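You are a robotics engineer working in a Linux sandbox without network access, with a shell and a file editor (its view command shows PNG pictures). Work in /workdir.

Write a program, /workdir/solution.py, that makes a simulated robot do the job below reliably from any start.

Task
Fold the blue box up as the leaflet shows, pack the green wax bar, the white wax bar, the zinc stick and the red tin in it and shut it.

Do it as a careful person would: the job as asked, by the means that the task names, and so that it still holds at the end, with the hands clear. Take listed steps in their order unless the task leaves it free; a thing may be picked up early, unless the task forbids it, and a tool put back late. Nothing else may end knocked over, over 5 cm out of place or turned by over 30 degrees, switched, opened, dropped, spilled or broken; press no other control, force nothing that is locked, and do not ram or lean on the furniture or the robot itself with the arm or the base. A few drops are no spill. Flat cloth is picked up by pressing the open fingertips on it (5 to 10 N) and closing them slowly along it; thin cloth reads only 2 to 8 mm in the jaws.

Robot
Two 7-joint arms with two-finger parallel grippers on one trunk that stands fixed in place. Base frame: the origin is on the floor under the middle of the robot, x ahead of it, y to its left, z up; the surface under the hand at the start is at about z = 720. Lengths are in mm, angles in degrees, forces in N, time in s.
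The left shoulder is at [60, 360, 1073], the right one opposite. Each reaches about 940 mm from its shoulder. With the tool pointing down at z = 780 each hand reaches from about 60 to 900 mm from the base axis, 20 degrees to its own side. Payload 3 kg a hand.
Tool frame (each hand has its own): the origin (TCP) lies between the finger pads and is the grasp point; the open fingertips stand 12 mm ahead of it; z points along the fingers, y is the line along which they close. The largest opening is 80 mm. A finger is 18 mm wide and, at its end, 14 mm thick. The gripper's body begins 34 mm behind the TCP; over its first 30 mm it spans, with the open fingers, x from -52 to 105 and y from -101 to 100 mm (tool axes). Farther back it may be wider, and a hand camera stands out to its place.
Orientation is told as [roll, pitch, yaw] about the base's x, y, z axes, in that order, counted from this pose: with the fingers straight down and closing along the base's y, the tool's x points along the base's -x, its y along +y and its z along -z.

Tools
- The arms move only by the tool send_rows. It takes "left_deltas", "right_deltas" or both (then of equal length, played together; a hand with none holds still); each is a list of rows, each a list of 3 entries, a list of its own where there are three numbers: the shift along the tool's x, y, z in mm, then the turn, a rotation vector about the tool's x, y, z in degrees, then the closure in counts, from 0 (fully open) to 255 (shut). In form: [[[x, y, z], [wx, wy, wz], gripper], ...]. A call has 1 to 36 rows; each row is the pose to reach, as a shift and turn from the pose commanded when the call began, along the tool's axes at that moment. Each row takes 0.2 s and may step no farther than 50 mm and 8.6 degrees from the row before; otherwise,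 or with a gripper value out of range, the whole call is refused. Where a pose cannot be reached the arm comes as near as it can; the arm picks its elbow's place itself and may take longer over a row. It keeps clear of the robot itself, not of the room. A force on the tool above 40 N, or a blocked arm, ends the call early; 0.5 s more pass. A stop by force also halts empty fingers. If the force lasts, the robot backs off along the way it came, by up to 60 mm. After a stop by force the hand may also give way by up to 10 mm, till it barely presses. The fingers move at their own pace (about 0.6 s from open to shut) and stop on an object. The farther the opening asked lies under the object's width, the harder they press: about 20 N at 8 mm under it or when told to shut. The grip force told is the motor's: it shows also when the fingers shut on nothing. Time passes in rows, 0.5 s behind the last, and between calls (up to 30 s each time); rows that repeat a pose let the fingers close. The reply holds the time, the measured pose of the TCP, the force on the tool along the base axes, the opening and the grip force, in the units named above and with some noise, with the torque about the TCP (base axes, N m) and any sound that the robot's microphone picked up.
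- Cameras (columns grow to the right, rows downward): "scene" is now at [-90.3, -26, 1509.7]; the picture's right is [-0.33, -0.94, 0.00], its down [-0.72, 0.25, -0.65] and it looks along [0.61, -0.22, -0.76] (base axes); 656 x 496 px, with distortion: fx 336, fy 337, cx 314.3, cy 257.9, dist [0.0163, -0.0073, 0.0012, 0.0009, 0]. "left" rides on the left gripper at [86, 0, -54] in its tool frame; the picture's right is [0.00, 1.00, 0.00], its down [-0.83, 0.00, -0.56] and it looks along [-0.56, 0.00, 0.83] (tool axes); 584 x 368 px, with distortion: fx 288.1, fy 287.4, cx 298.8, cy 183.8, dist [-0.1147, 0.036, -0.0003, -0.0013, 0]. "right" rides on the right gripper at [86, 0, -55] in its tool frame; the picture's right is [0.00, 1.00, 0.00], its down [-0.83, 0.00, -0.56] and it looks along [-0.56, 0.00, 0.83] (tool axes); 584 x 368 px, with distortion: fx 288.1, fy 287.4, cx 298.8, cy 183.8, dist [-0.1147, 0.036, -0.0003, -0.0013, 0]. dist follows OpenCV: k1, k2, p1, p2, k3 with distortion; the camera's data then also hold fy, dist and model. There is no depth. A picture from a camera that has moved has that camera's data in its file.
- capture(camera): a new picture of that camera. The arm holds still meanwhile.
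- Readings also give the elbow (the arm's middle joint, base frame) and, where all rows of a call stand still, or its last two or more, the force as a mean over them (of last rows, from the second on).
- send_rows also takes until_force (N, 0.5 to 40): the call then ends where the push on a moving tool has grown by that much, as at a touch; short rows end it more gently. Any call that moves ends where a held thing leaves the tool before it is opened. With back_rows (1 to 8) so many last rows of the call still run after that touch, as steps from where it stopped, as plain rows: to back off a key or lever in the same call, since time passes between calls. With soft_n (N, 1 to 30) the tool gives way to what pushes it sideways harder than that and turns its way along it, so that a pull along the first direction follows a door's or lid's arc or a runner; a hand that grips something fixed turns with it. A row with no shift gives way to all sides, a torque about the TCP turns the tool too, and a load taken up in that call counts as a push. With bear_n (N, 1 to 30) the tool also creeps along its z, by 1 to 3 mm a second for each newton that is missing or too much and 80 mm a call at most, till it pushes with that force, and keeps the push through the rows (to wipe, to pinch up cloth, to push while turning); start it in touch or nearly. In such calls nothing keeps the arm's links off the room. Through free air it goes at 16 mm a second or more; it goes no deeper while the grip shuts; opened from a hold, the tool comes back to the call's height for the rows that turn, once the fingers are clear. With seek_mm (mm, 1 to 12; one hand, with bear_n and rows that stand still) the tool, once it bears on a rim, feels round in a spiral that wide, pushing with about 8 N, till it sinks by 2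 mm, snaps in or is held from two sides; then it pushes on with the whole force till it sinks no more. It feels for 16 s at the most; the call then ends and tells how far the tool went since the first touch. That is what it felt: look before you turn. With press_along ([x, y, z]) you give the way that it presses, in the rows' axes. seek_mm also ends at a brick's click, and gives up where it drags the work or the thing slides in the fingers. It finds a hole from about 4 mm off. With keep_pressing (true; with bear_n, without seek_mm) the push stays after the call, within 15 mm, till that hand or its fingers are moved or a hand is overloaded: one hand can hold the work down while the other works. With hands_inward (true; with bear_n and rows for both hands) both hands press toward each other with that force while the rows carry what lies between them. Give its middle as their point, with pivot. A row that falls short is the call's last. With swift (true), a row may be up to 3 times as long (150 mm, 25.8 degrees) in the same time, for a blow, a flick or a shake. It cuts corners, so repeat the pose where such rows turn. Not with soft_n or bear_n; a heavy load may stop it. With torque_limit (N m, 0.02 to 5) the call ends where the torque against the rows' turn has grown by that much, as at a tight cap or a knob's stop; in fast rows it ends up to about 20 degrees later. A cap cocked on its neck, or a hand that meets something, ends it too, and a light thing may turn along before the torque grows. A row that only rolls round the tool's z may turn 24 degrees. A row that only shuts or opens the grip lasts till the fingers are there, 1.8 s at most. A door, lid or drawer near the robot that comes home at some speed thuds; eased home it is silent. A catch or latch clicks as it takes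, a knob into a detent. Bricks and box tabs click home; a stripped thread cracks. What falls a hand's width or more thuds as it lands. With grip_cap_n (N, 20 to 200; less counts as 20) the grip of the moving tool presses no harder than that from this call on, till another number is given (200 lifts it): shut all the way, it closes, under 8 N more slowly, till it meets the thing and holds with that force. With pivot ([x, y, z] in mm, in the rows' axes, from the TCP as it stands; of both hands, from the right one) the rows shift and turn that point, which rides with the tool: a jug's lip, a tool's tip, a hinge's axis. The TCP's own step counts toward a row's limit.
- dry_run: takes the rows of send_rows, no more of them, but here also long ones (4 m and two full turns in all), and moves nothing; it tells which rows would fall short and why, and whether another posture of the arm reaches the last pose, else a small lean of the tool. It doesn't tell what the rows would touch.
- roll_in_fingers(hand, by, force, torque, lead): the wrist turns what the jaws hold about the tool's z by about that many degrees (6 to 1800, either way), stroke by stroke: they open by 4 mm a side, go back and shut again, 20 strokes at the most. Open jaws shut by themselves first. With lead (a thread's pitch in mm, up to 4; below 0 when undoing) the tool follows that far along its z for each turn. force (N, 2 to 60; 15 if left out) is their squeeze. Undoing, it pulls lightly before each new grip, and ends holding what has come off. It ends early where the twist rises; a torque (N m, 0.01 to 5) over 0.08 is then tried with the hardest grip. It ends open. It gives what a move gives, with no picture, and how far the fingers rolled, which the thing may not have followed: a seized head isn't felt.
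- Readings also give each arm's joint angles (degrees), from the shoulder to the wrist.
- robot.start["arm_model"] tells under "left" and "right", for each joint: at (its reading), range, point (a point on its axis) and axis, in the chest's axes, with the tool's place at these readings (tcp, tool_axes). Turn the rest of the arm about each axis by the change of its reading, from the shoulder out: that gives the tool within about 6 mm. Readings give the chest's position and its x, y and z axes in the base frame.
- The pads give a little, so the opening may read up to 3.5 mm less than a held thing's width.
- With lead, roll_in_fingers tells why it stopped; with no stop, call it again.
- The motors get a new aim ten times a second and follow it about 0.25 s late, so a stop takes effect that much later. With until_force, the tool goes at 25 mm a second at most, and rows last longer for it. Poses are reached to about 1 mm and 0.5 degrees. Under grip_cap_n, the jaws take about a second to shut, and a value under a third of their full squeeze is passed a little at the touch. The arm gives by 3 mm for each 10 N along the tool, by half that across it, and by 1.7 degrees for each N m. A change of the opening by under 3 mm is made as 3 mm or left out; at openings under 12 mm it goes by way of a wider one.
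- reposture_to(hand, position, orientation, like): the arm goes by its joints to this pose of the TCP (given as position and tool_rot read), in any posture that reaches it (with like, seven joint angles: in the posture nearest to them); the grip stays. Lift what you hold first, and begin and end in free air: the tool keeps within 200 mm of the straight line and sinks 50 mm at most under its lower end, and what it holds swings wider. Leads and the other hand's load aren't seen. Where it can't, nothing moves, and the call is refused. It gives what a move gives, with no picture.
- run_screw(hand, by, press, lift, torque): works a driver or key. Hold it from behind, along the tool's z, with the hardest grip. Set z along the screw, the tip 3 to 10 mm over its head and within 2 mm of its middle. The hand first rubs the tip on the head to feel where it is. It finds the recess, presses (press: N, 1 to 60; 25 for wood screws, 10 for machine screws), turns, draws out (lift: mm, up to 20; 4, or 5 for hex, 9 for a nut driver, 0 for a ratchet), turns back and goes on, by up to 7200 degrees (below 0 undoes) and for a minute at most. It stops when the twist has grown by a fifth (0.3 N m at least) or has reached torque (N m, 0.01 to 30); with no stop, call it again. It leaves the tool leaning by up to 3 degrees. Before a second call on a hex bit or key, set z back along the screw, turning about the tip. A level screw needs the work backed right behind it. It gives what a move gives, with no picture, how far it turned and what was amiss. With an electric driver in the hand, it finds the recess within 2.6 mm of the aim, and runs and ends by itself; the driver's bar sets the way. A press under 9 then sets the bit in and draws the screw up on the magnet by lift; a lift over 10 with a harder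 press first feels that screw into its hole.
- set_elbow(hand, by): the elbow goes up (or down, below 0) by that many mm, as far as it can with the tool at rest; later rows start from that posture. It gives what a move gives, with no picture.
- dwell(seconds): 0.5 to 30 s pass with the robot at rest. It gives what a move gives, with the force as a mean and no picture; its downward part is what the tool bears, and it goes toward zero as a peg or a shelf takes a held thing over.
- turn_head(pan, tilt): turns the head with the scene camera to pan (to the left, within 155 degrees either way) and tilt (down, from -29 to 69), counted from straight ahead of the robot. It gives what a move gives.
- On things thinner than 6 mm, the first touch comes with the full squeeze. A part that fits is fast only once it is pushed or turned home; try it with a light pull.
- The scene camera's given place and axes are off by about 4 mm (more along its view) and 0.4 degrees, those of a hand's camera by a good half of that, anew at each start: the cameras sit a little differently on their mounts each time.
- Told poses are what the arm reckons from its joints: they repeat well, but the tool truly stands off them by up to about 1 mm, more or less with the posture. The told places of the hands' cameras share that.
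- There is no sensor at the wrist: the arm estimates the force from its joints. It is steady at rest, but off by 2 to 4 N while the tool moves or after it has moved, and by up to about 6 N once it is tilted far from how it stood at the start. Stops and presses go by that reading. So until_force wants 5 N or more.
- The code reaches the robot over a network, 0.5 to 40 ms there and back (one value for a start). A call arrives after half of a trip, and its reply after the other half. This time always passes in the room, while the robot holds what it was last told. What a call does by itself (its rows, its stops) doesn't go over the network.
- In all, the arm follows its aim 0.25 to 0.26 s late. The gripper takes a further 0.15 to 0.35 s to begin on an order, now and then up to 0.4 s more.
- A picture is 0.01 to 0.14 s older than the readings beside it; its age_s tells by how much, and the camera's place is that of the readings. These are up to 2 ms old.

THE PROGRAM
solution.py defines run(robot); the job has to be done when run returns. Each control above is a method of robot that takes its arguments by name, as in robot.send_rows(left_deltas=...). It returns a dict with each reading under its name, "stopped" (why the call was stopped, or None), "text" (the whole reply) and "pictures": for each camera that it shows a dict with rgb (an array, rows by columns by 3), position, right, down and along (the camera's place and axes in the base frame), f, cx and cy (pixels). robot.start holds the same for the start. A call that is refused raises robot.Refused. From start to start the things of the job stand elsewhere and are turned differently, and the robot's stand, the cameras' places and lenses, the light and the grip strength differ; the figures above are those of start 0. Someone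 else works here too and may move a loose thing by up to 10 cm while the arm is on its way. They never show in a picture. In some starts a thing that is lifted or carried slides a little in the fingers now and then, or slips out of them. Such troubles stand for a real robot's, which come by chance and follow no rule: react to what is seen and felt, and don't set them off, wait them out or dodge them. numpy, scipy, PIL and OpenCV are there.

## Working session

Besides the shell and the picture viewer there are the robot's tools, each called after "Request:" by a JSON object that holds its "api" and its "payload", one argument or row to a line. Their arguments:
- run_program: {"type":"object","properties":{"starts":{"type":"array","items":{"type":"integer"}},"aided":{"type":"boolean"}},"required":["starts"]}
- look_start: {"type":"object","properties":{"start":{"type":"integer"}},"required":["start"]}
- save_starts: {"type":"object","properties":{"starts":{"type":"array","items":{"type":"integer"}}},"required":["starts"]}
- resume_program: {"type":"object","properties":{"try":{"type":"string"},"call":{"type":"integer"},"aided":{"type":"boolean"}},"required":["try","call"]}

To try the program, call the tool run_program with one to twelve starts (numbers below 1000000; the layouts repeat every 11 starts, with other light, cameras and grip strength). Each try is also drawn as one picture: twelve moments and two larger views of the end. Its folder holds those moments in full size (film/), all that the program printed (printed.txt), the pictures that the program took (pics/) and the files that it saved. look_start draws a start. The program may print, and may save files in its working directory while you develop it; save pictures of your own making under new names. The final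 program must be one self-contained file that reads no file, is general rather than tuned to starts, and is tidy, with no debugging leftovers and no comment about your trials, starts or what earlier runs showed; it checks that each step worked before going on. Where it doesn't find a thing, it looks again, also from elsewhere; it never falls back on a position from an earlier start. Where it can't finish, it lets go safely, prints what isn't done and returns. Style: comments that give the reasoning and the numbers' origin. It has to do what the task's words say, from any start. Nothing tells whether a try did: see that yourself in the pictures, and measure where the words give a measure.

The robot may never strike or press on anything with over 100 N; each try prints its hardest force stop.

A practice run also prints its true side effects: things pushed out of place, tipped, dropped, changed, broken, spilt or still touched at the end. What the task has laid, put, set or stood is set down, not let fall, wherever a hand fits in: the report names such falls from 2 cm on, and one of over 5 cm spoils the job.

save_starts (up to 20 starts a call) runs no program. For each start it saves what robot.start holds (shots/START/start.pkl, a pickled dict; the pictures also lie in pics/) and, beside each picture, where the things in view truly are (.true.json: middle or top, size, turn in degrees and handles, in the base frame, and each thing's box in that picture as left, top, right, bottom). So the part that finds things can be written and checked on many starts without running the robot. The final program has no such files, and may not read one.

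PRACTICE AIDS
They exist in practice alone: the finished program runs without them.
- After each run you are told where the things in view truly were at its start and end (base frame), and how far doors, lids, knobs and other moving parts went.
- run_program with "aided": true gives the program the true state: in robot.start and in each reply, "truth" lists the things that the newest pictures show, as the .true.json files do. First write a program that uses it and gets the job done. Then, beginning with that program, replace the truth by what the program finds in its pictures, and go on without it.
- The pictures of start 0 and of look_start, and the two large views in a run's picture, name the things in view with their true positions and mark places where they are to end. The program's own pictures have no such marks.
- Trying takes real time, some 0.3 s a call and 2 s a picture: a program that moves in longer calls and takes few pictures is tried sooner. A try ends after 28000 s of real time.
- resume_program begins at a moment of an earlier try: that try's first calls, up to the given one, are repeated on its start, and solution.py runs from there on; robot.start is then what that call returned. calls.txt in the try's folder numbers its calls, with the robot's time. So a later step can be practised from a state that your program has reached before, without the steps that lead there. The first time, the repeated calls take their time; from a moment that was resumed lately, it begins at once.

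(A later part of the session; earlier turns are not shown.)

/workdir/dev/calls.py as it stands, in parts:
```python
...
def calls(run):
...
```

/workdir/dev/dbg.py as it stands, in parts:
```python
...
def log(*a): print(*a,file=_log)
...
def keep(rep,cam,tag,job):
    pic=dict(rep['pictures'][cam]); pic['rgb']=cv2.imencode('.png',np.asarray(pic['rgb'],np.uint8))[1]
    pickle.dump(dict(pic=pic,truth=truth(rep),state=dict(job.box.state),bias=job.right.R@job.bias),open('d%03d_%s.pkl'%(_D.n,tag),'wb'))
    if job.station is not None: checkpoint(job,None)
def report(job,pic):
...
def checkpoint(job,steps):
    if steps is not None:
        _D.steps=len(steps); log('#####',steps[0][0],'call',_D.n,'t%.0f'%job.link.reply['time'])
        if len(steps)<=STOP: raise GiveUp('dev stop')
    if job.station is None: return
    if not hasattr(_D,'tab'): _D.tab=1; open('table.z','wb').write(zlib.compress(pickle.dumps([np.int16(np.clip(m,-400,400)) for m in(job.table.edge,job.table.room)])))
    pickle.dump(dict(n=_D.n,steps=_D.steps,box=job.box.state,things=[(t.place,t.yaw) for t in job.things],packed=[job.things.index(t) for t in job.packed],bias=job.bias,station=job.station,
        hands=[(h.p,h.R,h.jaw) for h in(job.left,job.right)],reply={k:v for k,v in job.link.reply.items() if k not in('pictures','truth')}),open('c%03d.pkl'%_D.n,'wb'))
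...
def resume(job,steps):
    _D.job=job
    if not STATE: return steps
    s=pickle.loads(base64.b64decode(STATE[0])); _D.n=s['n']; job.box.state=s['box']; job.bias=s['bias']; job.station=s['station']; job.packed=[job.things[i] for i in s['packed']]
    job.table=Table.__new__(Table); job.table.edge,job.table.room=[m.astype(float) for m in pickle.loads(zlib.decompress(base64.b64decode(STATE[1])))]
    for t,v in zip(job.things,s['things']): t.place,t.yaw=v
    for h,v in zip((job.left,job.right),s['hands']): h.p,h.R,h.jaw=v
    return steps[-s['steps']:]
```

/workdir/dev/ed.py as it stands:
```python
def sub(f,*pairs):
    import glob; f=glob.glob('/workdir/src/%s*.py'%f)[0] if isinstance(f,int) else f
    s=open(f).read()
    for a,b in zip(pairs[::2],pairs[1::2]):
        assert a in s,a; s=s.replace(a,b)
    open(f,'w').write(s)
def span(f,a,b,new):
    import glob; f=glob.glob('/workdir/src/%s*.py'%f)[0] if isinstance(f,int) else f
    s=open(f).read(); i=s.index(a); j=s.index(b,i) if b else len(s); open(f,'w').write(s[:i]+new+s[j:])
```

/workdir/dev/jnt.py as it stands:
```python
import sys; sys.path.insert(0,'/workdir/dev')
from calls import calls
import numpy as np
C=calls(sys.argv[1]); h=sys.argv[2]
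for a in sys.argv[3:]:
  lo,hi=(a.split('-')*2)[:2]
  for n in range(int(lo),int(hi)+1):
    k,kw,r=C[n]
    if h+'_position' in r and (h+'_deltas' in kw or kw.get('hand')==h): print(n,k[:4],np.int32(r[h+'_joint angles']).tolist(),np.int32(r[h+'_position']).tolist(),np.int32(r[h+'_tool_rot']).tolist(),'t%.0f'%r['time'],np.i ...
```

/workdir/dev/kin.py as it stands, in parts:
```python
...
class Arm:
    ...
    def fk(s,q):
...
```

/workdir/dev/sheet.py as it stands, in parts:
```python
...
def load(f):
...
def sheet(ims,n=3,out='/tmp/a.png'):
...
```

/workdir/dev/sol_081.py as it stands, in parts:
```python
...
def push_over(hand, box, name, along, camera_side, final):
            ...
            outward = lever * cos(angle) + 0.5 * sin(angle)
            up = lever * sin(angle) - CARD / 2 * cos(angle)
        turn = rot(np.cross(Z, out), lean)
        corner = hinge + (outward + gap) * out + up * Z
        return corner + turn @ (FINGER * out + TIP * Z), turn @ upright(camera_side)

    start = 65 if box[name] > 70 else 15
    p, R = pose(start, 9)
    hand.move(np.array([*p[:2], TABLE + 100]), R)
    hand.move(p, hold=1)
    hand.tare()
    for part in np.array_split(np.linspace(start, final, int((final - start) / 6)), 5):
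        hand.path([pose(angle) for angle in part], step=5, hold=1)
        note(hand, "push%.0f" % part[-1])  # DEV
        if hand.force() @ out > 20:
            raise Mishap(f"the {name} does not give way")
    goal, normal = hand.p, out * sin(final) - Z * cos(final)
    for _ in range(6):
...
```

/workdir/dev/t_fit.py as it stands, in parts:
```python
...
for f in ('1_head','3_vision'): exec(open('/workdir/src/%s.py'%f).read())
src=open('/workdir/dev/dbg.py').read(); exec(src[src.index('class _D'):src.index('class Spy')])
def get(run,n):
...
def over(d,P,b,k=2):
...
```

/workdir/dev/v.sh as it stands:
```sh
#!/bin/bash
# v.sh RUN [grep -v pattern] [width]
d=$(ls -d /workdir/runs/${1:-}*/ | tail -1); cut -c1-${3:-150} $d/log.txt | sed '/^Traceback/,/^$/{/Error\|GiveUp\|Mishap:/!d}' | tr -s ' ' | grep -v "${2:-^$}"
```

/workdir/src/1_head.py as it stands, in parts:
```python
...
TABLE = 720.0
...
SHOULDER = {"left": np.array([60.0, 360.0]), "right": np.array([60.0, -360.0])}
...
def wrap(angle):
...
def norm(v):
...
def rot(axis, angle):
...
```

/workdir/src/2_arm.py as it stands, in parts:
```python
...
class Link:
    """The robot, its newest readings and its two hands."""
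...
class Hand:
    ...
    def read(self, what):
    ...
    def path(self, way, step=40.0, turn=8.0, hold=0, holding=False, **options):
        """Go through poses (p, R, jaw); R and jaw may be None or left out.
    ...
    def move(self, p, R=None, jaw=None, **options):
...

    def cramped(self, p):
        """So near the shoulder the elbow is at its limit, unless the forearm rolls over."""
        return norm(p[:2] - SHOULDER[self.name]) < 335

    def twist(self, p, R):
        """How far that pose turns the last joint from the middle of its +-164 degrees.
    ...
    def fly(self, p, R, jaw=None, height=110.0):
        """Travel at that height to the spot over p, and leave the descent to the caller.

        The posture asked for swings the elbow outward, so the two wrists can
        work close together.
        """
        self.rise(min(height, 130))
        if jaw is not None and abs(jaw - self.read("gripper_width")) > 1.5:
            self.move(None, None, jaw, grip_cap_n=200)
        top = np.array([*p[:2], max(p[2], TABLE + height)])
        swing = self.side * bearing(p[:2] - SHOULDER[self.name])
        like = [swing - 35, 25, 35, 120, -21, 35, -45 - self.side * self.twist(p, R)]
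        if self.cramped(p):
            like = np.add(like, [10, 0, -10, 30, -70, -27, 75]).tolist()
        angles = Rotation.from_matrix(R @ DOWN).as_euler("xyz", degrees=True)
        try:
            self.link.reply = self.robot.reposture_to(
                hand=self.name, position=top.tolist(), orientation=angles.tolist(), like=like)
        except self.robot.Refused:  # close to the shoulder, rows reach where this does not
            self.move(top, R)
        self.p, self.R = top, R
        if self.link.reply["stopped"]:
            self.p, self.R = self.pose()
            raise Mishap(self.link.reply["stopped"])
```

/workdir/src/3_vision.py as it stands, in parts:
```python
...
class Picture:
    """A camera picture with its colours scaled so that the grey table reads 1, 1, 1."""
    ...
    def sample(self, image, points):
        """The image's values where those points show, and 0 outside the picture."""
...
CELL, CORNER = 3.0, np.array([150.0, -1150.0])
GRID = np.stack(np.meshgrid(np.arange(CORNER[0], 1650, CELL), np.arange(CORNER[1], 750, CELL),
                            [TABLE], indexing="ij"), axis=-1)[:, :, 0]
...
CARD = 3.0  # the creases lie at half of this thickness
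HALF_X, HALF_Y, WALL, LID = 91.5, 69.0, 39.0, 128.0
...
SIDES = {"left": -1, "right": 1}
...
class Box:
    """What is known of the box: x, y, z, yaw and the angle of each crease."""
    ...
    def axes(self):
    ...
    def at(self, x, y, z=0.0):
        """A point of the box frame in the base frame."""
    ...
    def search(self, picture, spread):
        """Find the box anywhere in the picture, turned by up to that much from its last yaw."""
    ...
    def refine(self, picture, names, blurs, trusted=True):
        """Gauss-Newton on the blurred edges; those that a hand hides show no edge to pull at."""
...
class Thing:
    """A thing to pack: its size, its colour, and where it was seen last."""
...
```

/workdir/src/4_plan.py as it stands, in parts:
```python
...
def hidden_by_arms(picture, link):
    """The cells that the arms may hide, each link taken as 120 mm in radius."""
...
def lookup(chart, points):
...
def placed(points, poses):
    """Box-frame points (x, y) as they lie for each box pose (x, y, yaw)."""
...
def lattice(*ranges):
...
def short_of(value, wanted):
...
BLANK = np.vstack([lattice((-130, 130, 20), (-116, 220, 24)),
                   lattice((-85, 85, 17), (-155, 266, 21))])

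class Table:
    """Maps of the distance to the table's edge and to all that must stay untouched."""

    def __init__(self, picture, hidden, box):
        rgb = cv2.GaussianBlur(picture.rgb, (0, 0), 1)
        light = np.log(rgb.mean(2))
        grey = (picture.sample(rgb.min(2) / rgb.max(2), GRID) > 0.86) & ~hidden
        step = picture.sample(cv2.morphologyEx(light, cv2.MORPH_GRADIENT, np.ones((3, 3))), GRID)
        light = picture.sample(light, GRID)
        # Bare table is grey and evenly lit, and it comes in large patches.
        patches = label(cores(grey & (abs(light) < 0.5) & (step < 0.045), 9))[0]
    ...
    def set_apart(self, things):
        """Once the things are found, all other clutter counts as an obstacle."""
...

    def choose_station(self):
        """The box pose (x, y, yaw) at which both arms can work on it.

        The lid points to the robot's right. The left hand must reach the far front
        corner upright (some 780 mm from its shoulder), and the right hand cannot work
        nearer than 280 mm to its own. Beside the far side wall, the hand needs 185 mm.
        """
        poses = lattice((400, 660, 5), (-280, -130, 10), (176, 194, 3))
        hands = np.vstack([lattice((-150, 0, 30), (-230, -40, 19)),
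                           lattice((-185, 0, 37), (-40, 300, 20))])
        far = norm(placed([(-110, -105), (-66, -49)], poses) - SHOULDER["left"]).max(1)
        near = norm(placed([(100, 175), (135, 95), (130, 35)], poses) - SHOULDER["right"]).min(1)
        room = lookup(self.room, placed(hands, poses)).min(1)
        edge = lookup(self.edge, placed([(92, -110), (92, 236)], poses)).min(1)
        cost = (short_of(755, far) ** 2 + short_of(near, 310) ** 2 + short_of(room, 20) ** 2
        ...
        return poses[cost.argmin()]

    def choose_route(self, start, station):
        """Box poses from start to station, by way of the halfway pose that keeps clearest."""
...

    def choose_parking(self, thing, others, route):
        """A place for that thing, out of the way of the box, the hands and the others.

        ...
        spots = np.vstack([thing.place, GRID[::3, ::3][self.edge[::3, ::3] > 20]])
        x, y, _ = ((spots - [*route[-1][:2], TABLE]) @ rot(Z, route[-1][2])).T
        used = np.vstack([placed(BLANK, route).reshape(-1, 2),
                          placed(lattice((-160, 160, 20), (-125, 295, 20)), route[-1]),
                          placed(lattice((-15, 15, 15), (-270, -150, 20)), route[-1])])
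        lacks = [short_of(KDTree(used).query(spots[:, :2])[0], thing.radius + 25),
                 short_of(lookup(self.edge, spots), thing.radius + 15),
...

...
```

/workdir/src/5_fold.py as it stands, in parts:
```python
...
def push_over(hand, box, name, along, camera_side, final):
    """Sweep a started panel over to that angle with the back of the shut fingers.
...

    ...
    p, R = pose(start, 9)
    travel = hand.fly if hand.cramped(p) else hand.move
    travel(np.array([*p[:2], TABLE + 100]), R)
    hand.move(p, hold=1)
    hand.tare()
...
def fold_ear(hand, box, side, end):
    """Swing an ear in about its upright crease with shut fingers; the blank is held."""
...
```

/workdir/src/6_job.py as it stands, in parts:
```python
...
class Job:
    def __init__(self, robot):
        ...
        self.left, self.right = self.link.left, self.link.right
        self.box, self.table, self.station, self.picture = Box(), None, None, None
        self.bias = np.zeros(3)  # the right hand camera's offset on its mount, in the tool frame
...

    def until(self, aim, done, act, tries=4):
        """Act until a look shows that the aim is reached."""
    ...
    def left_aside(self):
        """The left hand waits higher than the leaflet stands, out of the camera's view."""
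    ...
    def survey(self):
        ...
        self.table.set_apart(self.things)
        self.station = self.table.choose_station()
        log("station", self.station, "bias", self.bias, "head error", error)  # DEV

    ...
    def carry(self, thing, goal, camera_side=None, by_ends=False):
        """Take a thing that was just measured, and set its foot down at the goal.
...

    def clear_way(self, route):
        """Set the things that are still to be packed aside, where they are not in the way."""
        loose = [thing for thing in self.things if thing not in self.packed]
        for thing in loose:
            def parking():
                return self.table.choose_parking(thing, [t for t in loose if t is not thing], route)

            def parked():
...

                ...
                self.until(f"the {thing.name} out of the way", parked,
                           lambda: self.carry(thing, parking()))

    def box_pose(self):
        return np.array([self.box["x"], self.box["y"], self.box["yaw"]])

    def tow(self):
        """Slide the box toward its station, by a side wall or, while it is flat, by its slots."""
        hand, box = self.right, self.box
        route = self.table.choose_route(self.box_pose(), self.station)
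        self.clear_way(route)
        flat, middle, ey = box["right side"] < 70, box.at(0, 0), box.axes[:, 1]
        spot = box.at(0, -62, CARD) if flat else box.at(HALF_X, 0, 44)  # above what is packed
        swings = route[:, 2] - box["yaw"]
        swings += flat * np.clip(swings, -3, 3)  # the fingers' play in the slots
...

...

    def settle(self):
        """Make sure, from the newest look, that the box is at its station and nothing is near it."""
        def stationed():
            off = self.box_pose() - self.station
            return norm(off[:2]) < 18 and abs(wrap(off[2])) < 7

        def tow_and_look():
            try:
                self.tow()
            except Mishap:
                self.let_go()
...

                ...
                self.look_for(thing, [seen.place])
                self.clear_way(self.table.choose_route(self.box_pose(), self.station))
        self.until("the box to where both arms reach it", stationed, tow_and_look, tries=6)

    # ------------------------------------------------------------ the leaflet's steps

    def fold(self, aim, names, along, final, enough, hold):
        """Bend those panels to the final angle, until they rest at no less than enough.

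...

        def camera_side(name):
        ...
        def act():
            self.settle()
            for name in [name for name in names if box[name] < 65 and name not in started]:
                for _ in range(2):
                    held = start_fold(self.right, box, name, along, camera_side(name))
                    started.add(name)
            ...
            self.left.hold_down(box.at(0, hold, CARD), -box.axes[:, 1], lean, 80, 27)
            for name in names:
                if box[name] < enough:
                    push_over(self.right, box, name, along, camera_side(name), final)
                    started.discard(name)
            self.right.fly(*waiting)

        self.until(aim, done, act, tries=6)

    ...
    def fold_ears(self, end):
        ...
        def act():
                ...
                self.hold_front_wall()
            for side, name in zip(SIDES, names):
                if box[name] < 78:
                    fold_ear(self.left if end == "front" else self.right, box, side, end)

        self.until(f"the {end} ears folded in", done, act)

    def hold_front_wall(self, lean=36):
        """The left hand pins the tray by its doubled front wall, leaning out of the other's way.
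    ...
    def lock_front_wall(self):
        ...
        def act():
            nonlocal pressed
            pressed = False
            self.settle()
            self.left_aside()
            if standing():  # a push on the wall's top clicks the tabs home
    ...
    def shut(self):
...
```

```bash
cd /workdir && python3 dev/jnt.py 091 right 170-178 198-200 388-390 408-410 427-430 486-507 531-535; python3 dev/jnt.py 091 left 174-176 490-493;  python3 dev/t_plan.py | head -11
```

```text
170 repo [-1, 0, 5, 159, 0, 20, -79] [444, -334, 849] [0, 0, 84] t321 [-31, 25, 35, 120, -21, 35, -80]
177 send [10, 30, 5, 114, 0, 43, -68] [610, -196, 819] [9, 0, 83] t332 
178 send [10, 34, 5, 114, 0, 39, -68] [611, -196, 785] [8, 0, 83] t333 
199 send [5, 30, 10, 114, -3, 43, -66] [610, -197, 819] [9, 0, 83] t370 
200 send [5, 38, 9, 112, -4, 38, -65] [612, -195, 763] [9, 0, 83] t371 
388 send [-20, 21, 31, 133, -13, 38, 27] [528, -246, 829] [0, 10, -5] t728 
389 repo [65, -7, -50, 173, -39, 11, 59] [324, -232, 830] [0, -2, -5] t732 [0, 25, 25, 150, -91, 8, 106]
390 send [85, -1, -68, 173, -31, 5, 54] [325, -233, 814] [0, -2, -5] t733 
408 send [1, -11, 6, 156, 2, 34, 11] [448, -310, 920] [0, 0, -5] t761 
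409 repo [65, -7, -51, 173, -38, 11, 58] [324, -232, 829] [0, -2, -5] t764 [0, 25, 25, 150, -91, 8, 106]
410 send [88, -1, -71, 173, -31, 5, 54] [324, -232, 814] [0, -2, -5] t765 
427 send [3, -11, 3, 157, 1, 34, 11] [447, -311, 920] [0, 0, -5] t792 
174 send [8, 46, 29, 120, -31, 13, -37] [476, -42, 736] [0, -14, -96] t328 
175 send [8, 46, 29, 121, -31, 13, -37] [476, -42, 736] [0, -14, -96] t329 
176 send [8, 46, 29, 121, -31, 12, -37] [476, -42, 736] [0, -14, -96] t330 
490 send [33, 49, 18, 102, -21, 28, -32] [462, -150, 735] [0, -4, -96] t921 
491 send [33, 49, 18, 102, -21, 28, -32] [462, -150, 735] [0, -5, -96] t922 
492 send [33, 49, 18, 102, -21, 27, -32] [462, -150, 735] [0, -5, -96] t923 
start0/  | 0.89 11 -9 | 0.55 3 -1 | 0.57 2 10 | 0.35 24 -84 [ 540. -210.  191.] 2.8s
start1/  | 0.95 12 -6 | 0.60 11 -1 | 0.69 11 -10 | 0.33 25 2 [ 500. -270.  179.] 2.6s
start10  | 0.93 12 2 | 0.56 12 0 | 0.48 18 -7 | 0.30 14 55 [ 555. -210.  191.] 2.6s
start2/  | 0.64 8 -3 | 0.60 13 -6 | 0.53 7 2 | 0.34 8 86 [ 540. -200.  191.] 2.6s
start4/  | 0.92 6 1 | 0.58 13 3 | 0.63 7 -5 | 0.47 3 29 [ 535. -210.  182.] 2.6s
start5/  | 0.95 9 0 | 0.53 13 7 | 0.67 11 -4 | 0.50 12 -45 [ 540. -230.  194.] 2.8s
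start9/  | 0.62 5 1 | 0.57 8 0 | 0.83 4 0 | 0.48 8 70 [ 465. -130.  176.] 2.8s
d005_zinc.pkl  | 0.00 | 0.00 | 0.65 [-0.6  1.2] 0.3 | 0.00
d006_red.pkl  | 0.00 | 0.12 | 0.01 | 0.39 [-0.6  1.1] 29.3
d007_green.pkl  | 0.63 [-2.5 -0.5] 0.6 | 0.60 [-2.5 -1.8] 0.7 | 0.00 | 0.00
d008_white.pkl  | 0.00 | 0.59 [-2.3 -1.4] -0.1 | 0.00 | 0.00Traceback (most recent call last):
  File "/workdir/dev/jnt.py", line 8, in <module>
    k,kw,r=C[n]
           ~^^^
KeyError: 428
```

View /tmp/a.png

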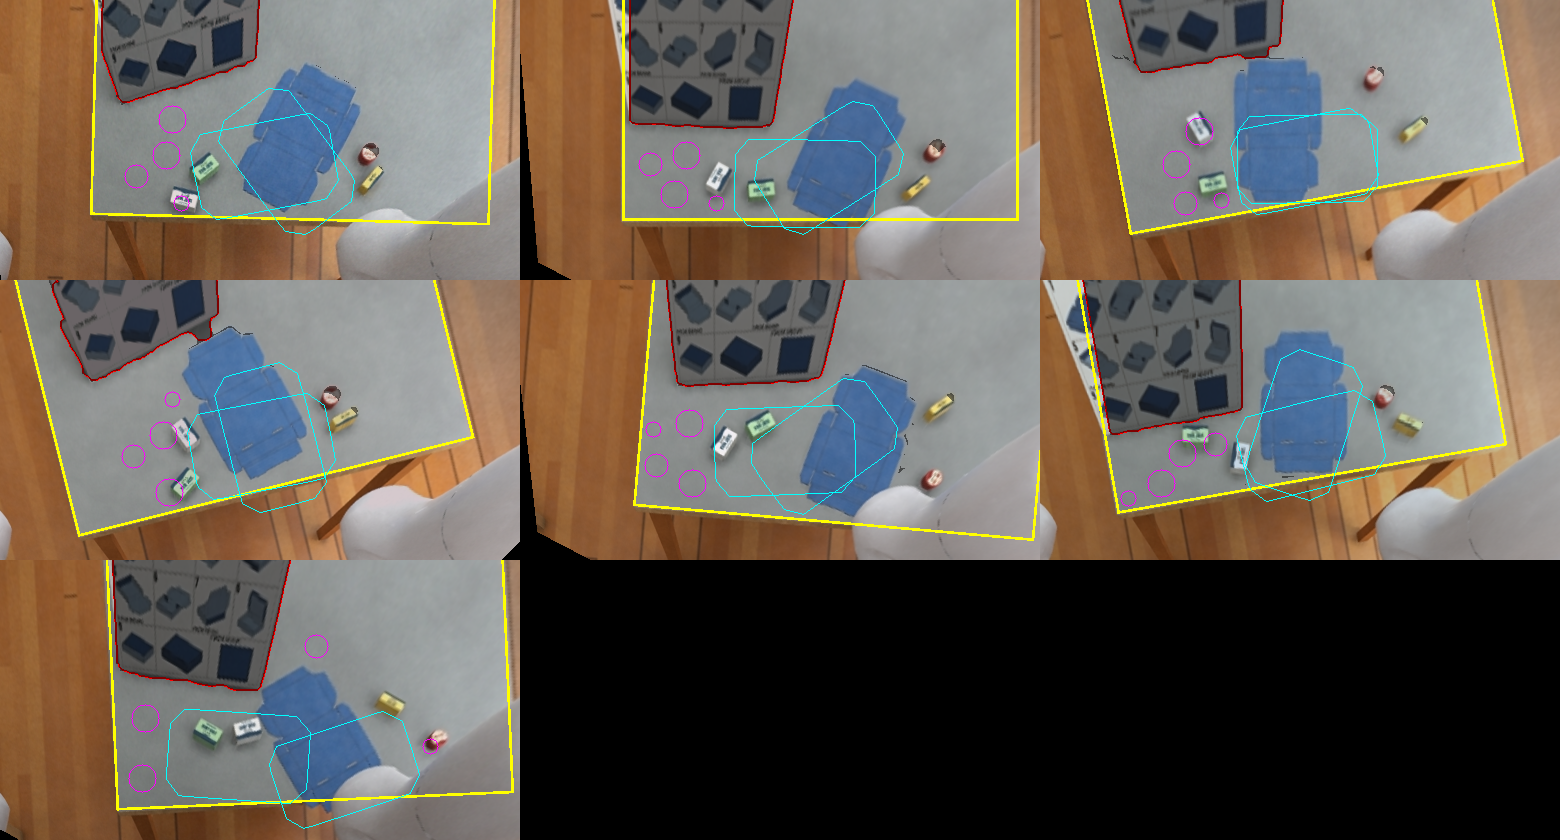

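```bash
cd /workdir && sed -i 's/    k,kw,r=C\[n\]/    if n not in C: print(n,"refused"); continue\n    k,kw,r=C[n]/' dev/jnt.py; python3 dev/jnt.py 091 right 428-431 503-507 531-535; python3 - <<'E'
import json,glob,sys
exec(open('src/1_head.py').read()); np.set_printoptions(precision=0,suppress=True)
for s in list(range(11))+[100,108,111,119]:
    T={}
    for f in glob.glob('shots/%d/pics/*.true.json'%s):
        j=json.load(open(f)); T.update({t['name']:t for t in (j if isinstance(j,list) else j['things'])})
    l=T.get('leaflet'); b=T['blue box']
    if s==0: print(l, [k for k in T if 'blue' not in k])
    print(s,s%11,l and (np.array(l['centre']),l['yaw']),'box',np.array(b['centre'][:2]),b['yaw'])
sys.path.insert(0,'dev'); from calls import calls
C=calls('091'); last=None
for n in sorted(C):
    for t in C[n][2].get('truth') or []:
        if t['name']=='leaflet' and (t['centre'],t['yaw'])!=last: last=t['centre'],t['yaw']; print(n,last)
E
```

```text
428 refused
429 send [-24, -10, 64, 173, 40, 11, 5] [324, -233, 830] [0, -2, -5] t794 
430 send [-74, -38, 127, 159, 102, 27, -38] [324, -233, 748] [0, -2, -5] t796 
431 send [-80, -42, 123, 154, 95, 31, -37] [376, -241, 752] [0, -2, -5] t799 
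503 send [4, 19, 0, 135, 0, 27, -79] [558, -316, 819] [2, 0, 83] t947 
504 send [4, 18, 0, 135, 0, 28, -79] [558, -317, 829] [2, 0, 83] t948 
505 refused
506 send [71, 29, -59, 140, 49, 34, -112] [520, -312, 831] [0, 0, 83] t951 
507 send [71, 29, -59, 140, 49, 34, -112] [520, -313, 832] [0, 0, 83] t951 
533 refused
534 send [-44, -38, 90, 173, 89, 32, -123] [321, -295, 831] [-7, 0, 83] t993 
535 send [-43, -40, 90, 173, 90, 34, -122] [323, -294, 833] [-7, 0, 83] t994 
{'name': 'leaflet', 'centre': [893.0, -3.0, 853.0], 'size': [420.0, 193.0, 265.0], 'yaw': -72.0, 'tilt': 0, 'foot_top_z': [720.0, 985.0], 'box': [164, 147, 485, 380]} ['green wax bar', 'white wax bar', 'zinc stick', 'red tin', 'leaflet']
0 0 (array([893.,  -3., 853.]), -72.0) box [ 682. -387.] 61.0
1 1 None box [ 540. -422.] -114.0
2 2 None box [ 616. -222.] -62.0
3 3 (array([765.,  62., 853.]), -80.0) box [ 572. -365.] -85.0
4 4 (array([ 826., -149.,  853.]), -87.0) box [ 501. -463.] -111.0
5 5 (array([710., 154., 853.]), -79.0) box [ 623. -259.] -90.0
6 6 None box [ 588. -295.] -81.0
7 7 None box [ 628. -283.] -91.0
8 8 (array([820., 121., 853.]), -78.0) box [ 637. -303.] -91.0
9 9 None box [ 463. -449.] -60.0
10 10 (array([963.,  31., 853.]), -78.0) box [ 713. -192.] 91.0
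100 1 (array([766.,  -4., 853.]), -91.0) box [ 540. -422.] -114.0
108 9 (array([784., -52., 853.]), -98.0) box [ 463. -449.] -60.0
111 1 (array([766.,  -4., 853.]), -91.0) box [ 540. -422.] -114.0
119 9 (array([784., -52., 853.]), -98.0) box [ 463. -449.] -60.0
9 ([784.0, -52.0, 853.0], -98.0)
186 ([787.0, -53.0, 853.0], -98.0)
209 ([799.0, -52.0, 853.0], -96.0)
```

```bash
cd /workdir && cp -r src dev/src_091 && python3 - <<'E'
exec(open('dev/ed.py').read())
sub(2,'''
    def cramped(self, p):
        """So near the shoulder the elbow is at its limit, unless the forearm rolls over."""
        return norm(p[:2] - SHOULDER[self.name]) < 335
''','','''        if self.cramped(p):
            like = np.add(like, [10, 0, -10, 30, -70, -27, 75]).tolist()
''','')
sub(5,'''    travel = hand.fly if hand.cramped(p) else hand.move
    travel(np.array([*p[:2], TABLE + 100]), R)
''','''    hand.move(np.array([*p[:2], TABLE + 100]), R)
''')
sub(4,'''

class Table:''','''
# The panels in the order of work, each with the outermost point that the hand needs for it.
# At a station the lid points to the robot's right, so the box's left is its far side, where
# the gripper's body reaches toward the leaflet, and its right is near the shoulder.
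WORK = {"left side": (-217, 45), "right side": (153, 45),
        "right front ear": (0, -90), "left front ear": (-140, -90), "front wall": (0, -230),
        "left back ear": (-140, 90), "right back ear": (135, 95),
        "right lid wing": (140, 163), "left lid wing": (-205, 163),
        "lid flap": (0, 340), "back wall": (110, 140)}


class Table:''')
span(4,'    def choose_station(self):','    def choose_route(','''    def lack(self, poses, name):
        """By how many mm box poses (x, y, yaw) fall short for the work on that panel.

        Upright, a hand reaches some 780 mm from its shoulder. Nearer than 335 mm its
        elbow is at the limit, and the arm swings about to get there.
        """
        far = placed([(-110, -105), (-66, -49), (0, 0)], poses) - SHOULDER["left"]
        near = placed([WORK[name], (0, 100), (0, 200)], poses) - SHOULDER["right"]
        return norm(np.stack([
            short_of(755, norm(far).max(-1)), short_of(norm(near).min(-1), 350),
            short_of(lookup(self.room, placed([WORK[name], (-110, -200)], poses)).min(-1), 45),
            short_of(lookup(self.room, placed(BLANK[BLANK[:, 0] < -120], poses)).min(-1), 25),
            short_of(lookup(self.edge, placed([(92, -110), (92, 236)], poses)).min(-1), 25)], -1))

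    def choose_stations(self):
        """The box pose for each panel: one for all, unless the leaflet leaves too little room."""
        poses = lattice((380, 660, 5), (-290, -130, 10), (176, 194, 3))
        lacks = {name: self.lack(poses, name) for name in WORK}
        awkward = (0.3 * norm(poses - [540, -205, 191])
                   + 2 * sum(np.minimum(lack, 20) for lack in lacks.values()))
        stations, chosen = {}, None
        for name, lack in lacks.items():
            if chosen is None or lack[chosen] > lack.min() + 8:
                chosen = (2 * lack ** 2 + awkward).argmin()
            stations[name] = poses[chosen]
        return stations

''')
sub(4,'def choose_parking(self, thing, others, route):','def choose_parking(self, thing, others, route, stations):',
'''        x, y, _ = ((spots - [*route[-1][:2], TABLE]) @ rot(Z, route[-1][2])).T
        used = np.vstack([placed(BLANK, route).reshape(-1, 2),
                          placed(lattice((-160, 160, 20), (-125, 295, 20)), route[-1]),
                          placed(lattice((-15, 15, 15), (-270, -150, 20)), route[-1])])
''','''        last = stations["back wall"]
        x, y, _ = ((spots - [*last[:2], TABLE]) @ rot(Z, last[2])).T
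        hands = np.vstack([BLANK, lattice((-160, 160, 20), (-125, 295, 20)),
                           lattice((-15, 15, 15), (-210, -150, 20))])
        used = np.vstack([*placed(BLANK, route), *placed(hands, list(stations.values())),
                          placed(lattice((-15, 15, 15), (-270, -230, 20)), stations["front wall"])])
''')
sub(6,'self.box, self.table, self.station, self.picture = Box(), None, None, None','self.box, self.table, self.stations, self.picture = Box(), None, None, None',
'''        self.station = self.table.choose_station()
        log("station", self.station, "bias"''','''        self.stations = self.table.choose_stations()
        log("station", np.unique(list(self.stations.values()), axis=0).tolist(), "bias"''',
'''                return self.table.choose_parking(thing, [t for t in loose if t is not thing], route)
''','''                others = [other for other in loose if other is not thing]
                return self.table.choose_parking(thing, others, route, self.stations)
''','''    def clear_way(self, route):
        """Set the things that are still to be packed aside, where they are not in the way."""
''','''    def clear_way(self, station):
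        """Plan the box's route to a station, and set loose things aside that are in the way."""
        route = self.table.choose_route(self.box_pose(), station)
''','''                           lambda: self.carry(thing, parking()))
''','''                           lambda: self.carry(thing, parking()))
        return route
''','''    def tow(self):
        """Slide the box toward its station, by a side wall or, while it is flat, by its slots."""
        hand, box = self.right, self.box
        route = self.table.choose_route(self.box_pose(), self.station)
        self.clear_way(route)
        flat, middle, ey = box["right side"] < 70, box.at(0, 0), box.axes[:, 1]
        spot = box.at(0, -62, CARD) if flat else box.at(HALF_X, 0, 44)  # above what is packed
''','''    def tow(self, station):
        """Slide the box toward a station, by a side wall or, while it is flat, by its slots."""
        hand, box = self.right, self.box
        route = self.clear_way(station)
        walls = [x * HALF_X for side, x in SIDES.items() if box[f"{side} side"] > 70]
        flat, middle, ey = not walls, box.at(0, 0), box.axes[:, 1]
        spot = box.at(0, -62, CARD) if flat else box.at(walls[0], 0, 44)  # above what is packed
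''','''    def settle(self):
        """Make sure, from the newest look, that the box is at its station and nothing is near it."""
        def stationed():
            off = self.box_pose() - self.station
            return norm(off[:2]) < 18 and abs(wrap(off[2])) < 7

        def tow_and_look():
            try:
                self.tow()
''','''    def ready_for(self, name):
        """Whether the box lies nearly as well for the work on that panel as at its station."""
        pose, station = self.box_pose(), self.stations[name]
        return (norm((pose - station)[:2]) < 20 and abs(wrap(pose[2] - station[2])) < 7
                and self.table.lack(pose, name) < self.table.lack(station, name) + 12)

    def settle(self, name):
        """Make sure, from the newest look, that the box is ready and nothing lies near it."""
        def tow_and_look():
            try:
                self.tow(self.stations[name])
''','''                self.clear_way(self.table.choose_route(self.box_pose(), self.station))
        self.until("the box to where both arms reach it", stationed, tow_and_look, tries=6)
''','''                self.clear_way(self.stations[name])
        self.until("the box to where both arms reach it", lambda: self.ready_for(name),
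                   tow_and_look, tries=7)
''','''            self.settle()
            for name in [name for name in names if box[name] < 65 and name not in started]:
''','''            due = self.next_panels(names, enough)
            for name in [name for name in due if box[name] < 65 and name not in started]:
''','''            for name in names:
                if box[name] < enough:
                    push_over(self.right, box, name, along, camera_side(name), final)
                    started.discard(name)
''','''            for name in due:
                push_over(self.right, box, name, along, camera_side(name), final)
                started.discard(name)
''','''        self.clear_way(self.table.choose_route(self.box_pose(), self.station))
        self.fold("the sides''','''        self.clear_way(self.stations["left side"])
        self.fold("the sides''','''            self.settle()
            self.left_aside()
            if end == "front":''','''            due = self.next_panels(names, 78)
            self.left_aside()
            if end == "front":''','''            for side, name in zip(SIDES, names):
                if box[name] < 78:
                    fold_ear(self.left if end == "front" else self.right, box, side, end)

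        self.until(f"the {end} ears folded in", done, act)''','''            for name in due:
                fold_ear(self.left if end == "front" else self.right, box, name.split()[0], end)

        self.until(f"the {end} ears folded in", done, act, tries=5)''','''            pressed = False
            self.settle()
''','''            pressed = False
            self.settle("front wall")
''','''            self.settle()
            self.left_aside()
            self.hold_front_wall()
''','''            self.settle("back wall")
            self.left_aside()
            self.hold_front_wall()
''','''            self.settle()
            self.left_aside()
            shut_lid''','''            self.settle("back wall")
            self.left_aside()
            shut_lid''','''    def fold(self, aim, names''','''    def next_panels(self, names, enough):
        """Settle the box for the first of those panels that is due; tell which can be done there."""
        due = [name for name in WORK if name in names and self.box[name] < enough]
        self.settle(due[0])
        return [name for name in due if self.ready_for(name)]

    def fold(self, aim, names''','self.until(aim, done, act, tries=6)','self.until(aim, done, act, tries=7)')
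s=open('dev/dbg.py').read().replace('job.station ','job.stations ').replace('job.station,','job.stations,').replace('job.station=','job.stations='); open('dev/dbg.py','w').write(s)
E
grep -n "station\b" dev/dbg.py | cut -c1-200
cat > dev/t_plan.py <<'E'
import sys,time; sys.path.insert(0,'dev'); from sheet import *
for f in ('1_head','2_arm','3_vision','4_plan'): exec(open('src/%s.py'%f).read())
np.set_printoptions(suppress=True,precision=0)
from kin import Arm
mk=lambda:[Thing("green wax bar",(75,48,24),"green"),Thing("white wax bar",(75,48,24),"white"),Thing("zinc stick",(70,27,26),"yellow"),Thing("red tin",(48,48,22),"red")]
class Rb: start={}
for h,q,p in(('left',[-65.9,-26.3,-2.7,150.2,-1.5,56.2,-27.6],[200,720,1040]),('right',[-70.4,-13.5,-1.2,143.3,-0.3,50.1,-31.5],[200,-780,1010])):
    Rb.start.update({h+'_position':p,h+'_tool_rot':[0,0,0],h+'_gripper_width':80,h+'_elbow':Arm(h).fk(q)[2][3]})
ims=[]; F={}
for f in sorted(glob.glob('runs/067_*/d*_scene.pkl')+glob.glob('runs/0[789]*/d00*_scene.pkl')+glob.glob('runs/1*/d00*_scene.pkl')): F[int(f.split('start')[1].split('/')[0])%11]=f
for k,f in sorted(F.items()):
    if sys.argv[1:] and str(k) not in sys.argv[1:]: continue
    d=load(f); P=Picture(d['pic']); b=Box(); t0=time.time(); b.search(P,180); b.refine(P,['x','y','yaw'],(2,2,1,1)); th=mk()
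    tb=d['truth']['blue box']['centre']; P=Picture(d['pic'],[tb[0]-b['x'],tb[1]-b['y'],0]); b.state.update(x=tb[0],y=tb[1]); T=Table(P,hidden_by_arms(P,Link(Rb)),b)
    for t in th: t.spot(P,(T.edge>0)&(T.room>0))
    T.set_apart(th); S=T.choose_stations(); route=T.choose_route(np.array([b['x'],b['y'],b['yaw']]),S['left side'])
    im=np.uint8(np.clip(np.stack([P.sample(P.rgb[...,i],GRID) for i in range(3)],-1)*150,0,255)).copy()
    im[abs(T.edge)<4]=255,255,0; im[abs(T.room)<4]=255,0,0; im[T.clutter]//=2
    px=lambda p:np.int32((np.asarray(p)[...,:2]-CORNER)[...,::-1]/CELL)
    for r in S.values(): cv2.polylines(im,[cv2.convexHull(px(placed(BLANK,r)))],True,(0,255,255))
    for t in th:
        q=T.choose_parking(t,[o for o in th if o is not t],route,S); t.place=t.place if q is None else q; cv2.circle(im,px(t.place).tolist(),int(t.radius/3),(255,0,255))
    s='';last=None
    for n,r in S.items():
        if last is None or (r!=last).any(): s+='\n    %s'%r
        s+=' %s%.0f'%(''.join(w[0] for w in n.split()),T.lack(r,n)); last=r
    print(k,'%.1fs'%(time.time()-t0),s[4:]); ims.append(im[20:300,40:560][::-1,::-1])
sheet(ims,3)
E
python3 dev/t_plan.py
```

```text
56:    pickle.dump(dict(n=_D.n,steps=_D.steps,box=job.box.state,things=[(t.place,t.yaw) for t in job.things],packed=[job.things.index(t) for t in job.packed],bias=job.bias,station=job.stations,
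65:    s=pickle.loads(base64.b64decode(STATE[0])); _D.n=s['n']; job.box.state=s['box']; job.bias=s['bias']; job.stations=s['station']; job.packed=[job.things[i] for i in s['packed']]
0 3.1s  [ 545. -210.  191.] ls0 rs0 rfe0 lfe0 fw0 lbe0 rbe0 rlw0 llw0 lf0 bw0
1 2.9s  [ 515. -240.  182.] ls0
    [ 515. -130.  182.] rs1 rfe1
    [ 520. -230.  194.] lfe15
    [ 520. -230.  188.] fw1 lbe1
    [ 515. -130.  182.] rbe2
    [ 520. -240.  188.] rlw2 llw2 lf2 bw2
2 3.0s  [ 540. -200.  194.] ls0 rs0 rfe0 lfe0 fw0 lbe0 rbe0 rlw0 llw0 lf0 bw0
4 3.1s  [ 480. -200.  176.] ls0
    [ 545. -200.  185.] rs0 rfe0 lfe0 fw0 lbe0 rbe0 rlw0
    [ 475. -270.  191.] llw0 lf0
    [ 545. -200.  185.] bw0
5 3.2s  [ 550. -220.  194.] ls25 rs25 rfe25 lfe29 fw25 lbe25 rbe25 rlw25 llw25 lf25 bw25
7 3.4s  [ 555. -210.  194.] ls0 rs0 rfe0 lfe0 fw0 lbe0 rbe0 rlw0 llw0 lf0 bw0
9 3.3s  [ 470. -250.  176.] ls0
    [ 510. -130.  176.] rs0 rfe0
    [ 500. -240.  194.] lfe0 fw0 lbe0
    [ 515. -130.  176.] rbe7
    [ 500. -240.  194.] rlw0 llw0 lf0 bw0
10 3.2s  [ 555. -200.  191.] ls0 rs0 rfe0 lfe0 fw0 lbe0 rbe0 rlw0 llw0 lf0 bw0
```

View /tmp/a.png

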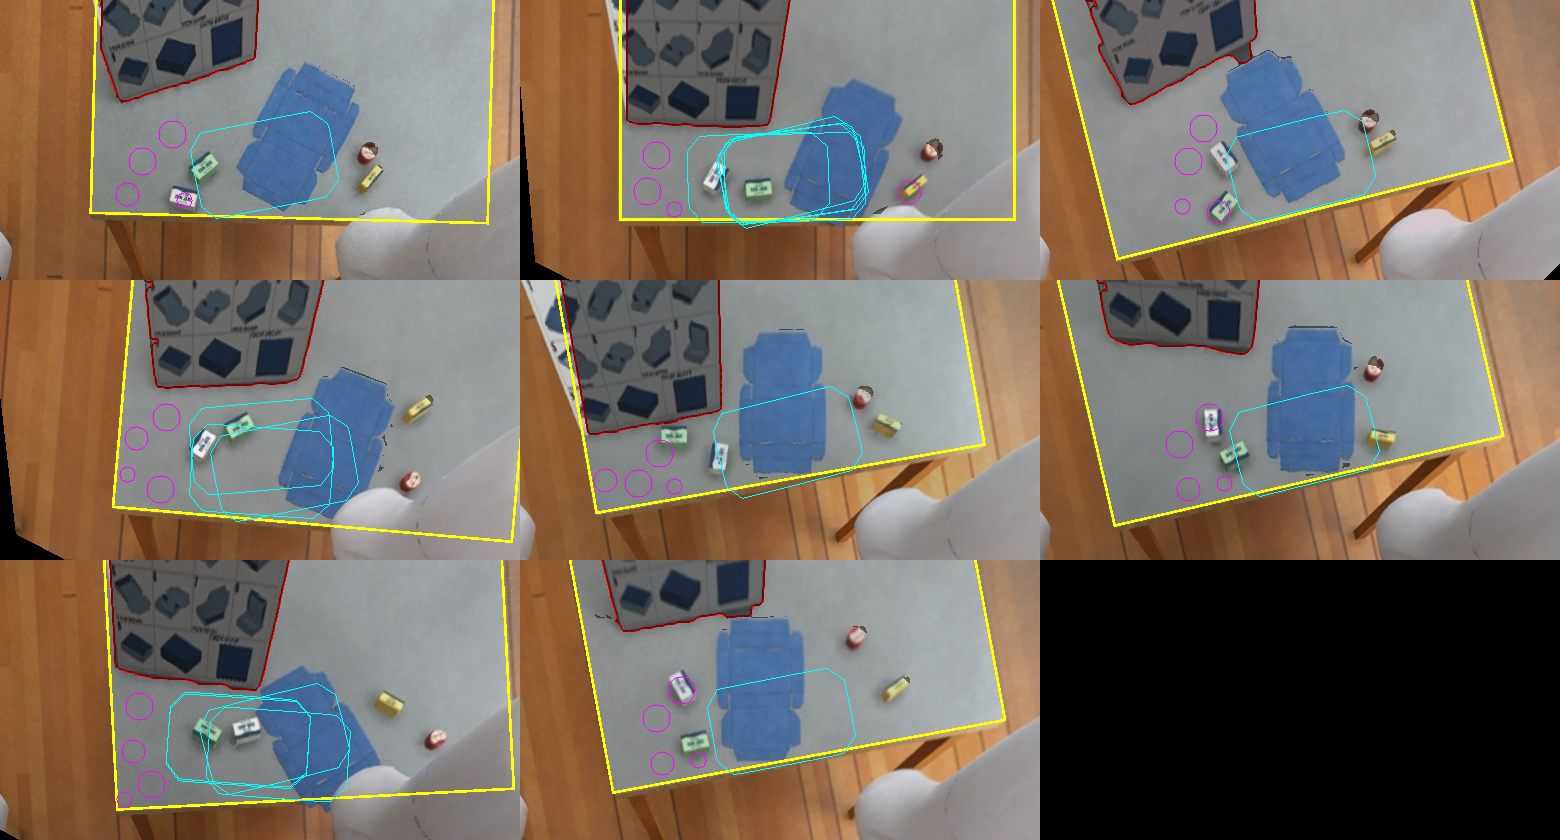

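```bash
cd /workdir && python3 - <<'E'
exec(open('dev/ed.py').read())
span(4,'# The panels in the order of work','\n\nclass Table','''# The panels in the order of work, with points that the hand needs 45 mm of room around.
# At a station the lid points to the robot's right, so the box's left is its far side, where
# the gripper's body reaches toward the leaflet, and its right is near the shoulder.
WORK = {"left side": [(-217, 45)], "right side": [(153, 45)],
        "right front ear": [(0, -90)], "left front ear": [(-145, -90), (-95, -180)],
        "front wall": [(-20, -230)], "left back ear": [(-145, 90)], "right back ear": [(120, 95)],
        "right lid wing": [(140, 163)], "left lid wing": [(-205, 163)],
        "lid flap": [(0, 340)], "back wall": [(110, 140)]}
''')
sub(4,'placed([WORK[name], (0, 100), (0, 200)], poses)','placed([*WORK[name], (0, 100), (0, 200)], poses)','placed([WORK[name], (-110, -200)], poses)','placed(WORK[name], poses)')
E
python3 dev/t_plan.py; python3 dev/build.py
```

```text
0 3.5s  [ 545. -210.  191.] ls0 rs0 rfe0 lfe0 fw0 lbe0 rbe0 rlw0 llw0 lf0 bw0
1 3.4s  [ 515. -240.  182.] ls0
    [ 515. -130.  182.] rs1 rfe1
    [ 520. -230.  194.] lfe18
    [ 520. -240.  185.] fw1 lbe1 rbe1
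    [ 520. -240.  188.] rlw2 llw2 lf2 bw2
2 3.5s  [ 540. -200.  194.] ls0 rs0 rfe0 lfe0 fw0 lbe0 rbe0 rlw0 llw0 lf0 bw0
4 3.5s  [ 480. -200.  176.] ls0
    [ 540. -190.  185.] rs0 rfe0 lfe0 fw0 lbe0 rbe0 rlw0
    [ 500. -130.  176.] llw0 lf0
    [ 540. -190.  185.] bw0
5 3.4s  [ 560. -220.  188.] ls17 rs17 rfe17
    [ 550. -230.  191.] lfe20 fw19 lbe19 rbe19 rlw19 llw19 lf19 bw19
7 3.4s  [ 555. -210.  194.] ls0 rs0 rfe0 lfe0 fw0 lbe0 rbe0 rlw0 llw0 lf0 bw0
9 3.4s  [ 470. -260.  179.] ls0
    [ 510. -130.  176.] rs0 rfe0
    [ 500. -250.  194.] lfe0 fw0 lbe0 rbe3 rlw0 llw0 lf0 bw0
10 3.2s  [ 555. -200.  191.] ls0 rs0 rfe0 lfe0 fw0 lbe0 rbe0 rlw0 llw0 lf0 bw0
1674 lines
```

Request:
{"api": "run_program", "payload": {
  "starts": [9],
  "aided": true
}}

```text
start 9: the program ran to its end; ended at 155 s after 86 calls; force stops 0; side effects: none; picture: runs/092_start9/film.png
truly, at the start (base frame, mm): blue box middle [463.0, -449.0, 721.0], turned -60.0 degrees; green wax bar middle [517.0, -91.0, 732.0], turned -121.0 degrees; blue box inside top [464.0, -448.0, 723.0], turned -60.0 degrees; white wax bar middle [526.0, -208.0, 732.0], turned -75.0 degrees; zinc stick middle [601.0, -627.0, 733.0], turned 60.0 degrees; red tin middle [497.0, -765.0, 731.0], turned -70.0 degrees; blue box right front ear middle [441.0, -590.0, 721.0], turned to 0.0 degrees (shut 90.0, open 0.0); blue box right side middle [519.0, -545.0, 721.0], turned to 0.0 degrees (shut 90.0, open 0.0); blue box front wall middle [386.0, -493.0, 721.0], turned to -0.0 degrees (shut 90.0, open 0.0); blue box wall top middle [366.0, -505.0, 721.0], turned to -0.0 degrees (shut 90.0, open 0.0); blue box inner wall middle [347.0, -516.0, 721.0], turned to -0.0 degrees (shut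 90.0, open 0.0); blue box right back ear middle [595.0, -501.0, 721.0], turned to 0.0 degrees (shut 90.0, open 0.0); blue box back wall middle [540.0, -404.0, 721.0], turned to -0.0 degrees (shut 90.0, open 0.0); blue box left front ear middle [329.0, -398.0, 721.0], turned to -0.0 degrees (shut 90.0, open 0.0); blue box left side middle [407.0, -353.0, 721.0], turned to 0.0 degrees (shut 90.0, open 0.0); blue box left back ear middle [484.0, -309.0, 721.0], turned to 0.0 degrees (shut 90.0, open 0.0)
truly, at the end (base frame, mm): blue box middle [463.0, -449.0, 721.0], turned -60.0 degrees; green wax bar middle [375.0, 74.0, 732.0], turned -97.0 degrees; blue box inside top [464.0, -448.0, 723.0], turned -60.0 degrees; white wax bar middle [609.0, 101.0, 732.0], turned -54.0 degrees; zinc stick middle [474.0, 128.0, 733.0], turned 136.0 degrees; red tin middle [330.0, 155.0, 731.0], turned 35.0 degrees
truly, parts that move: blue box right front ear turns from 90 (shut) to 0 (open) degrees: 0 at the start, 0 to 0 on the way, 0 at the end; blue box right side turns from 90 (shut) to 0 (open) degrees: 0 at the start, 0 to 0 on the way, 0 at the end; blue box front wall turns from 90 (shut) to 0 (open) degrees: -0 at the start, -0 to -0 on the way, -0 at the end; blue box wall top turns from 90 (shut) to 0 (open) degrees: -0 at the start, -0 to -0 on the way, -0 at the end; blue box inner wall turns from 90 (shut) to 0 (open) degrees: -0 at the start, -0 to -0 on the way, -0 at the end; blue box right back ear turns from 90 (shut) to 0 (open) degrees: 0 at the start, 0 to 0 on the way, 0 at the end; blue box back wall turns from 90 (shut) to 0 (open) degrees: -0 at the start, -0 to -0 on the way, -0 at the end; blue box left front ear turns from 90 (shut) to 0 (open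) degrees: -0 at the start, -0 to -0 on the way, -0 at the end
Stopped: the red tin is nowhere to be seen. Not done: raise the sides; fold the front ears in; roll the front wall over; fold the back ears in; fold the wings, the flap and the back wall; pack the four things; shut the lid.
```

```bash
cd /workdir; cat > dev/x.sh <<'E'
#!/bin/bash
# x.sh RUN : the trouble and the outcomes only
/workdir/dev/v.sh "$1" 'roll \| push\|shut[0-9]\|bite\|a[01].[0-9][0-9] | $\|^grip\|^set\| ear [0-9]\|^#####\|lifted 1\|wall top\|force changed\|out of the way t\|packed t\| tuck \| 171 \|left): the held'"${2:+\\|$2}" 260 | sed 's/ out of reach, approached as far as the arm can//; s/ at its end (1 is at the shoulder)//; s/the box to where both arms reach it/tow/; s/ rolled over and locked//' | grep -v '^\(green\|white\|zinc\|red\)[^E]*$' | cut -c1-170
cd /workdir; python3 - "$1" <<'P'
import sys,glob; sys.path.insert(0,'dev'); from calls import calls
C=calls(sorted(glob.glob('runs/%s*'%sys.argv[1]))[-1][5:]); last=None
for n in sorted(C):
    for t in C[n][2].get('truth') or []:
        if t['name']=='leaflet' and (t['centre'],t['yaw'])!=last: last and print('LEAFLET',n,last,t['centre']); last=t['centre'],t['yaw']
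P
E
chmod +x dev/x.sh; dev/x.sh 092
```

```text
station [[470.0, -260.0, 179.0], [500.0, -250.0, 194.0], [510.0, -130.0, 176.0]] bias [-3.1 3.1 5.6] head error [2.1 3.3 0. ]
 raise GiveUp(f"the {thing.name} is nowhere to be seen")
<run_path>.GiveUp: the red tin is nowhere to be seen
```

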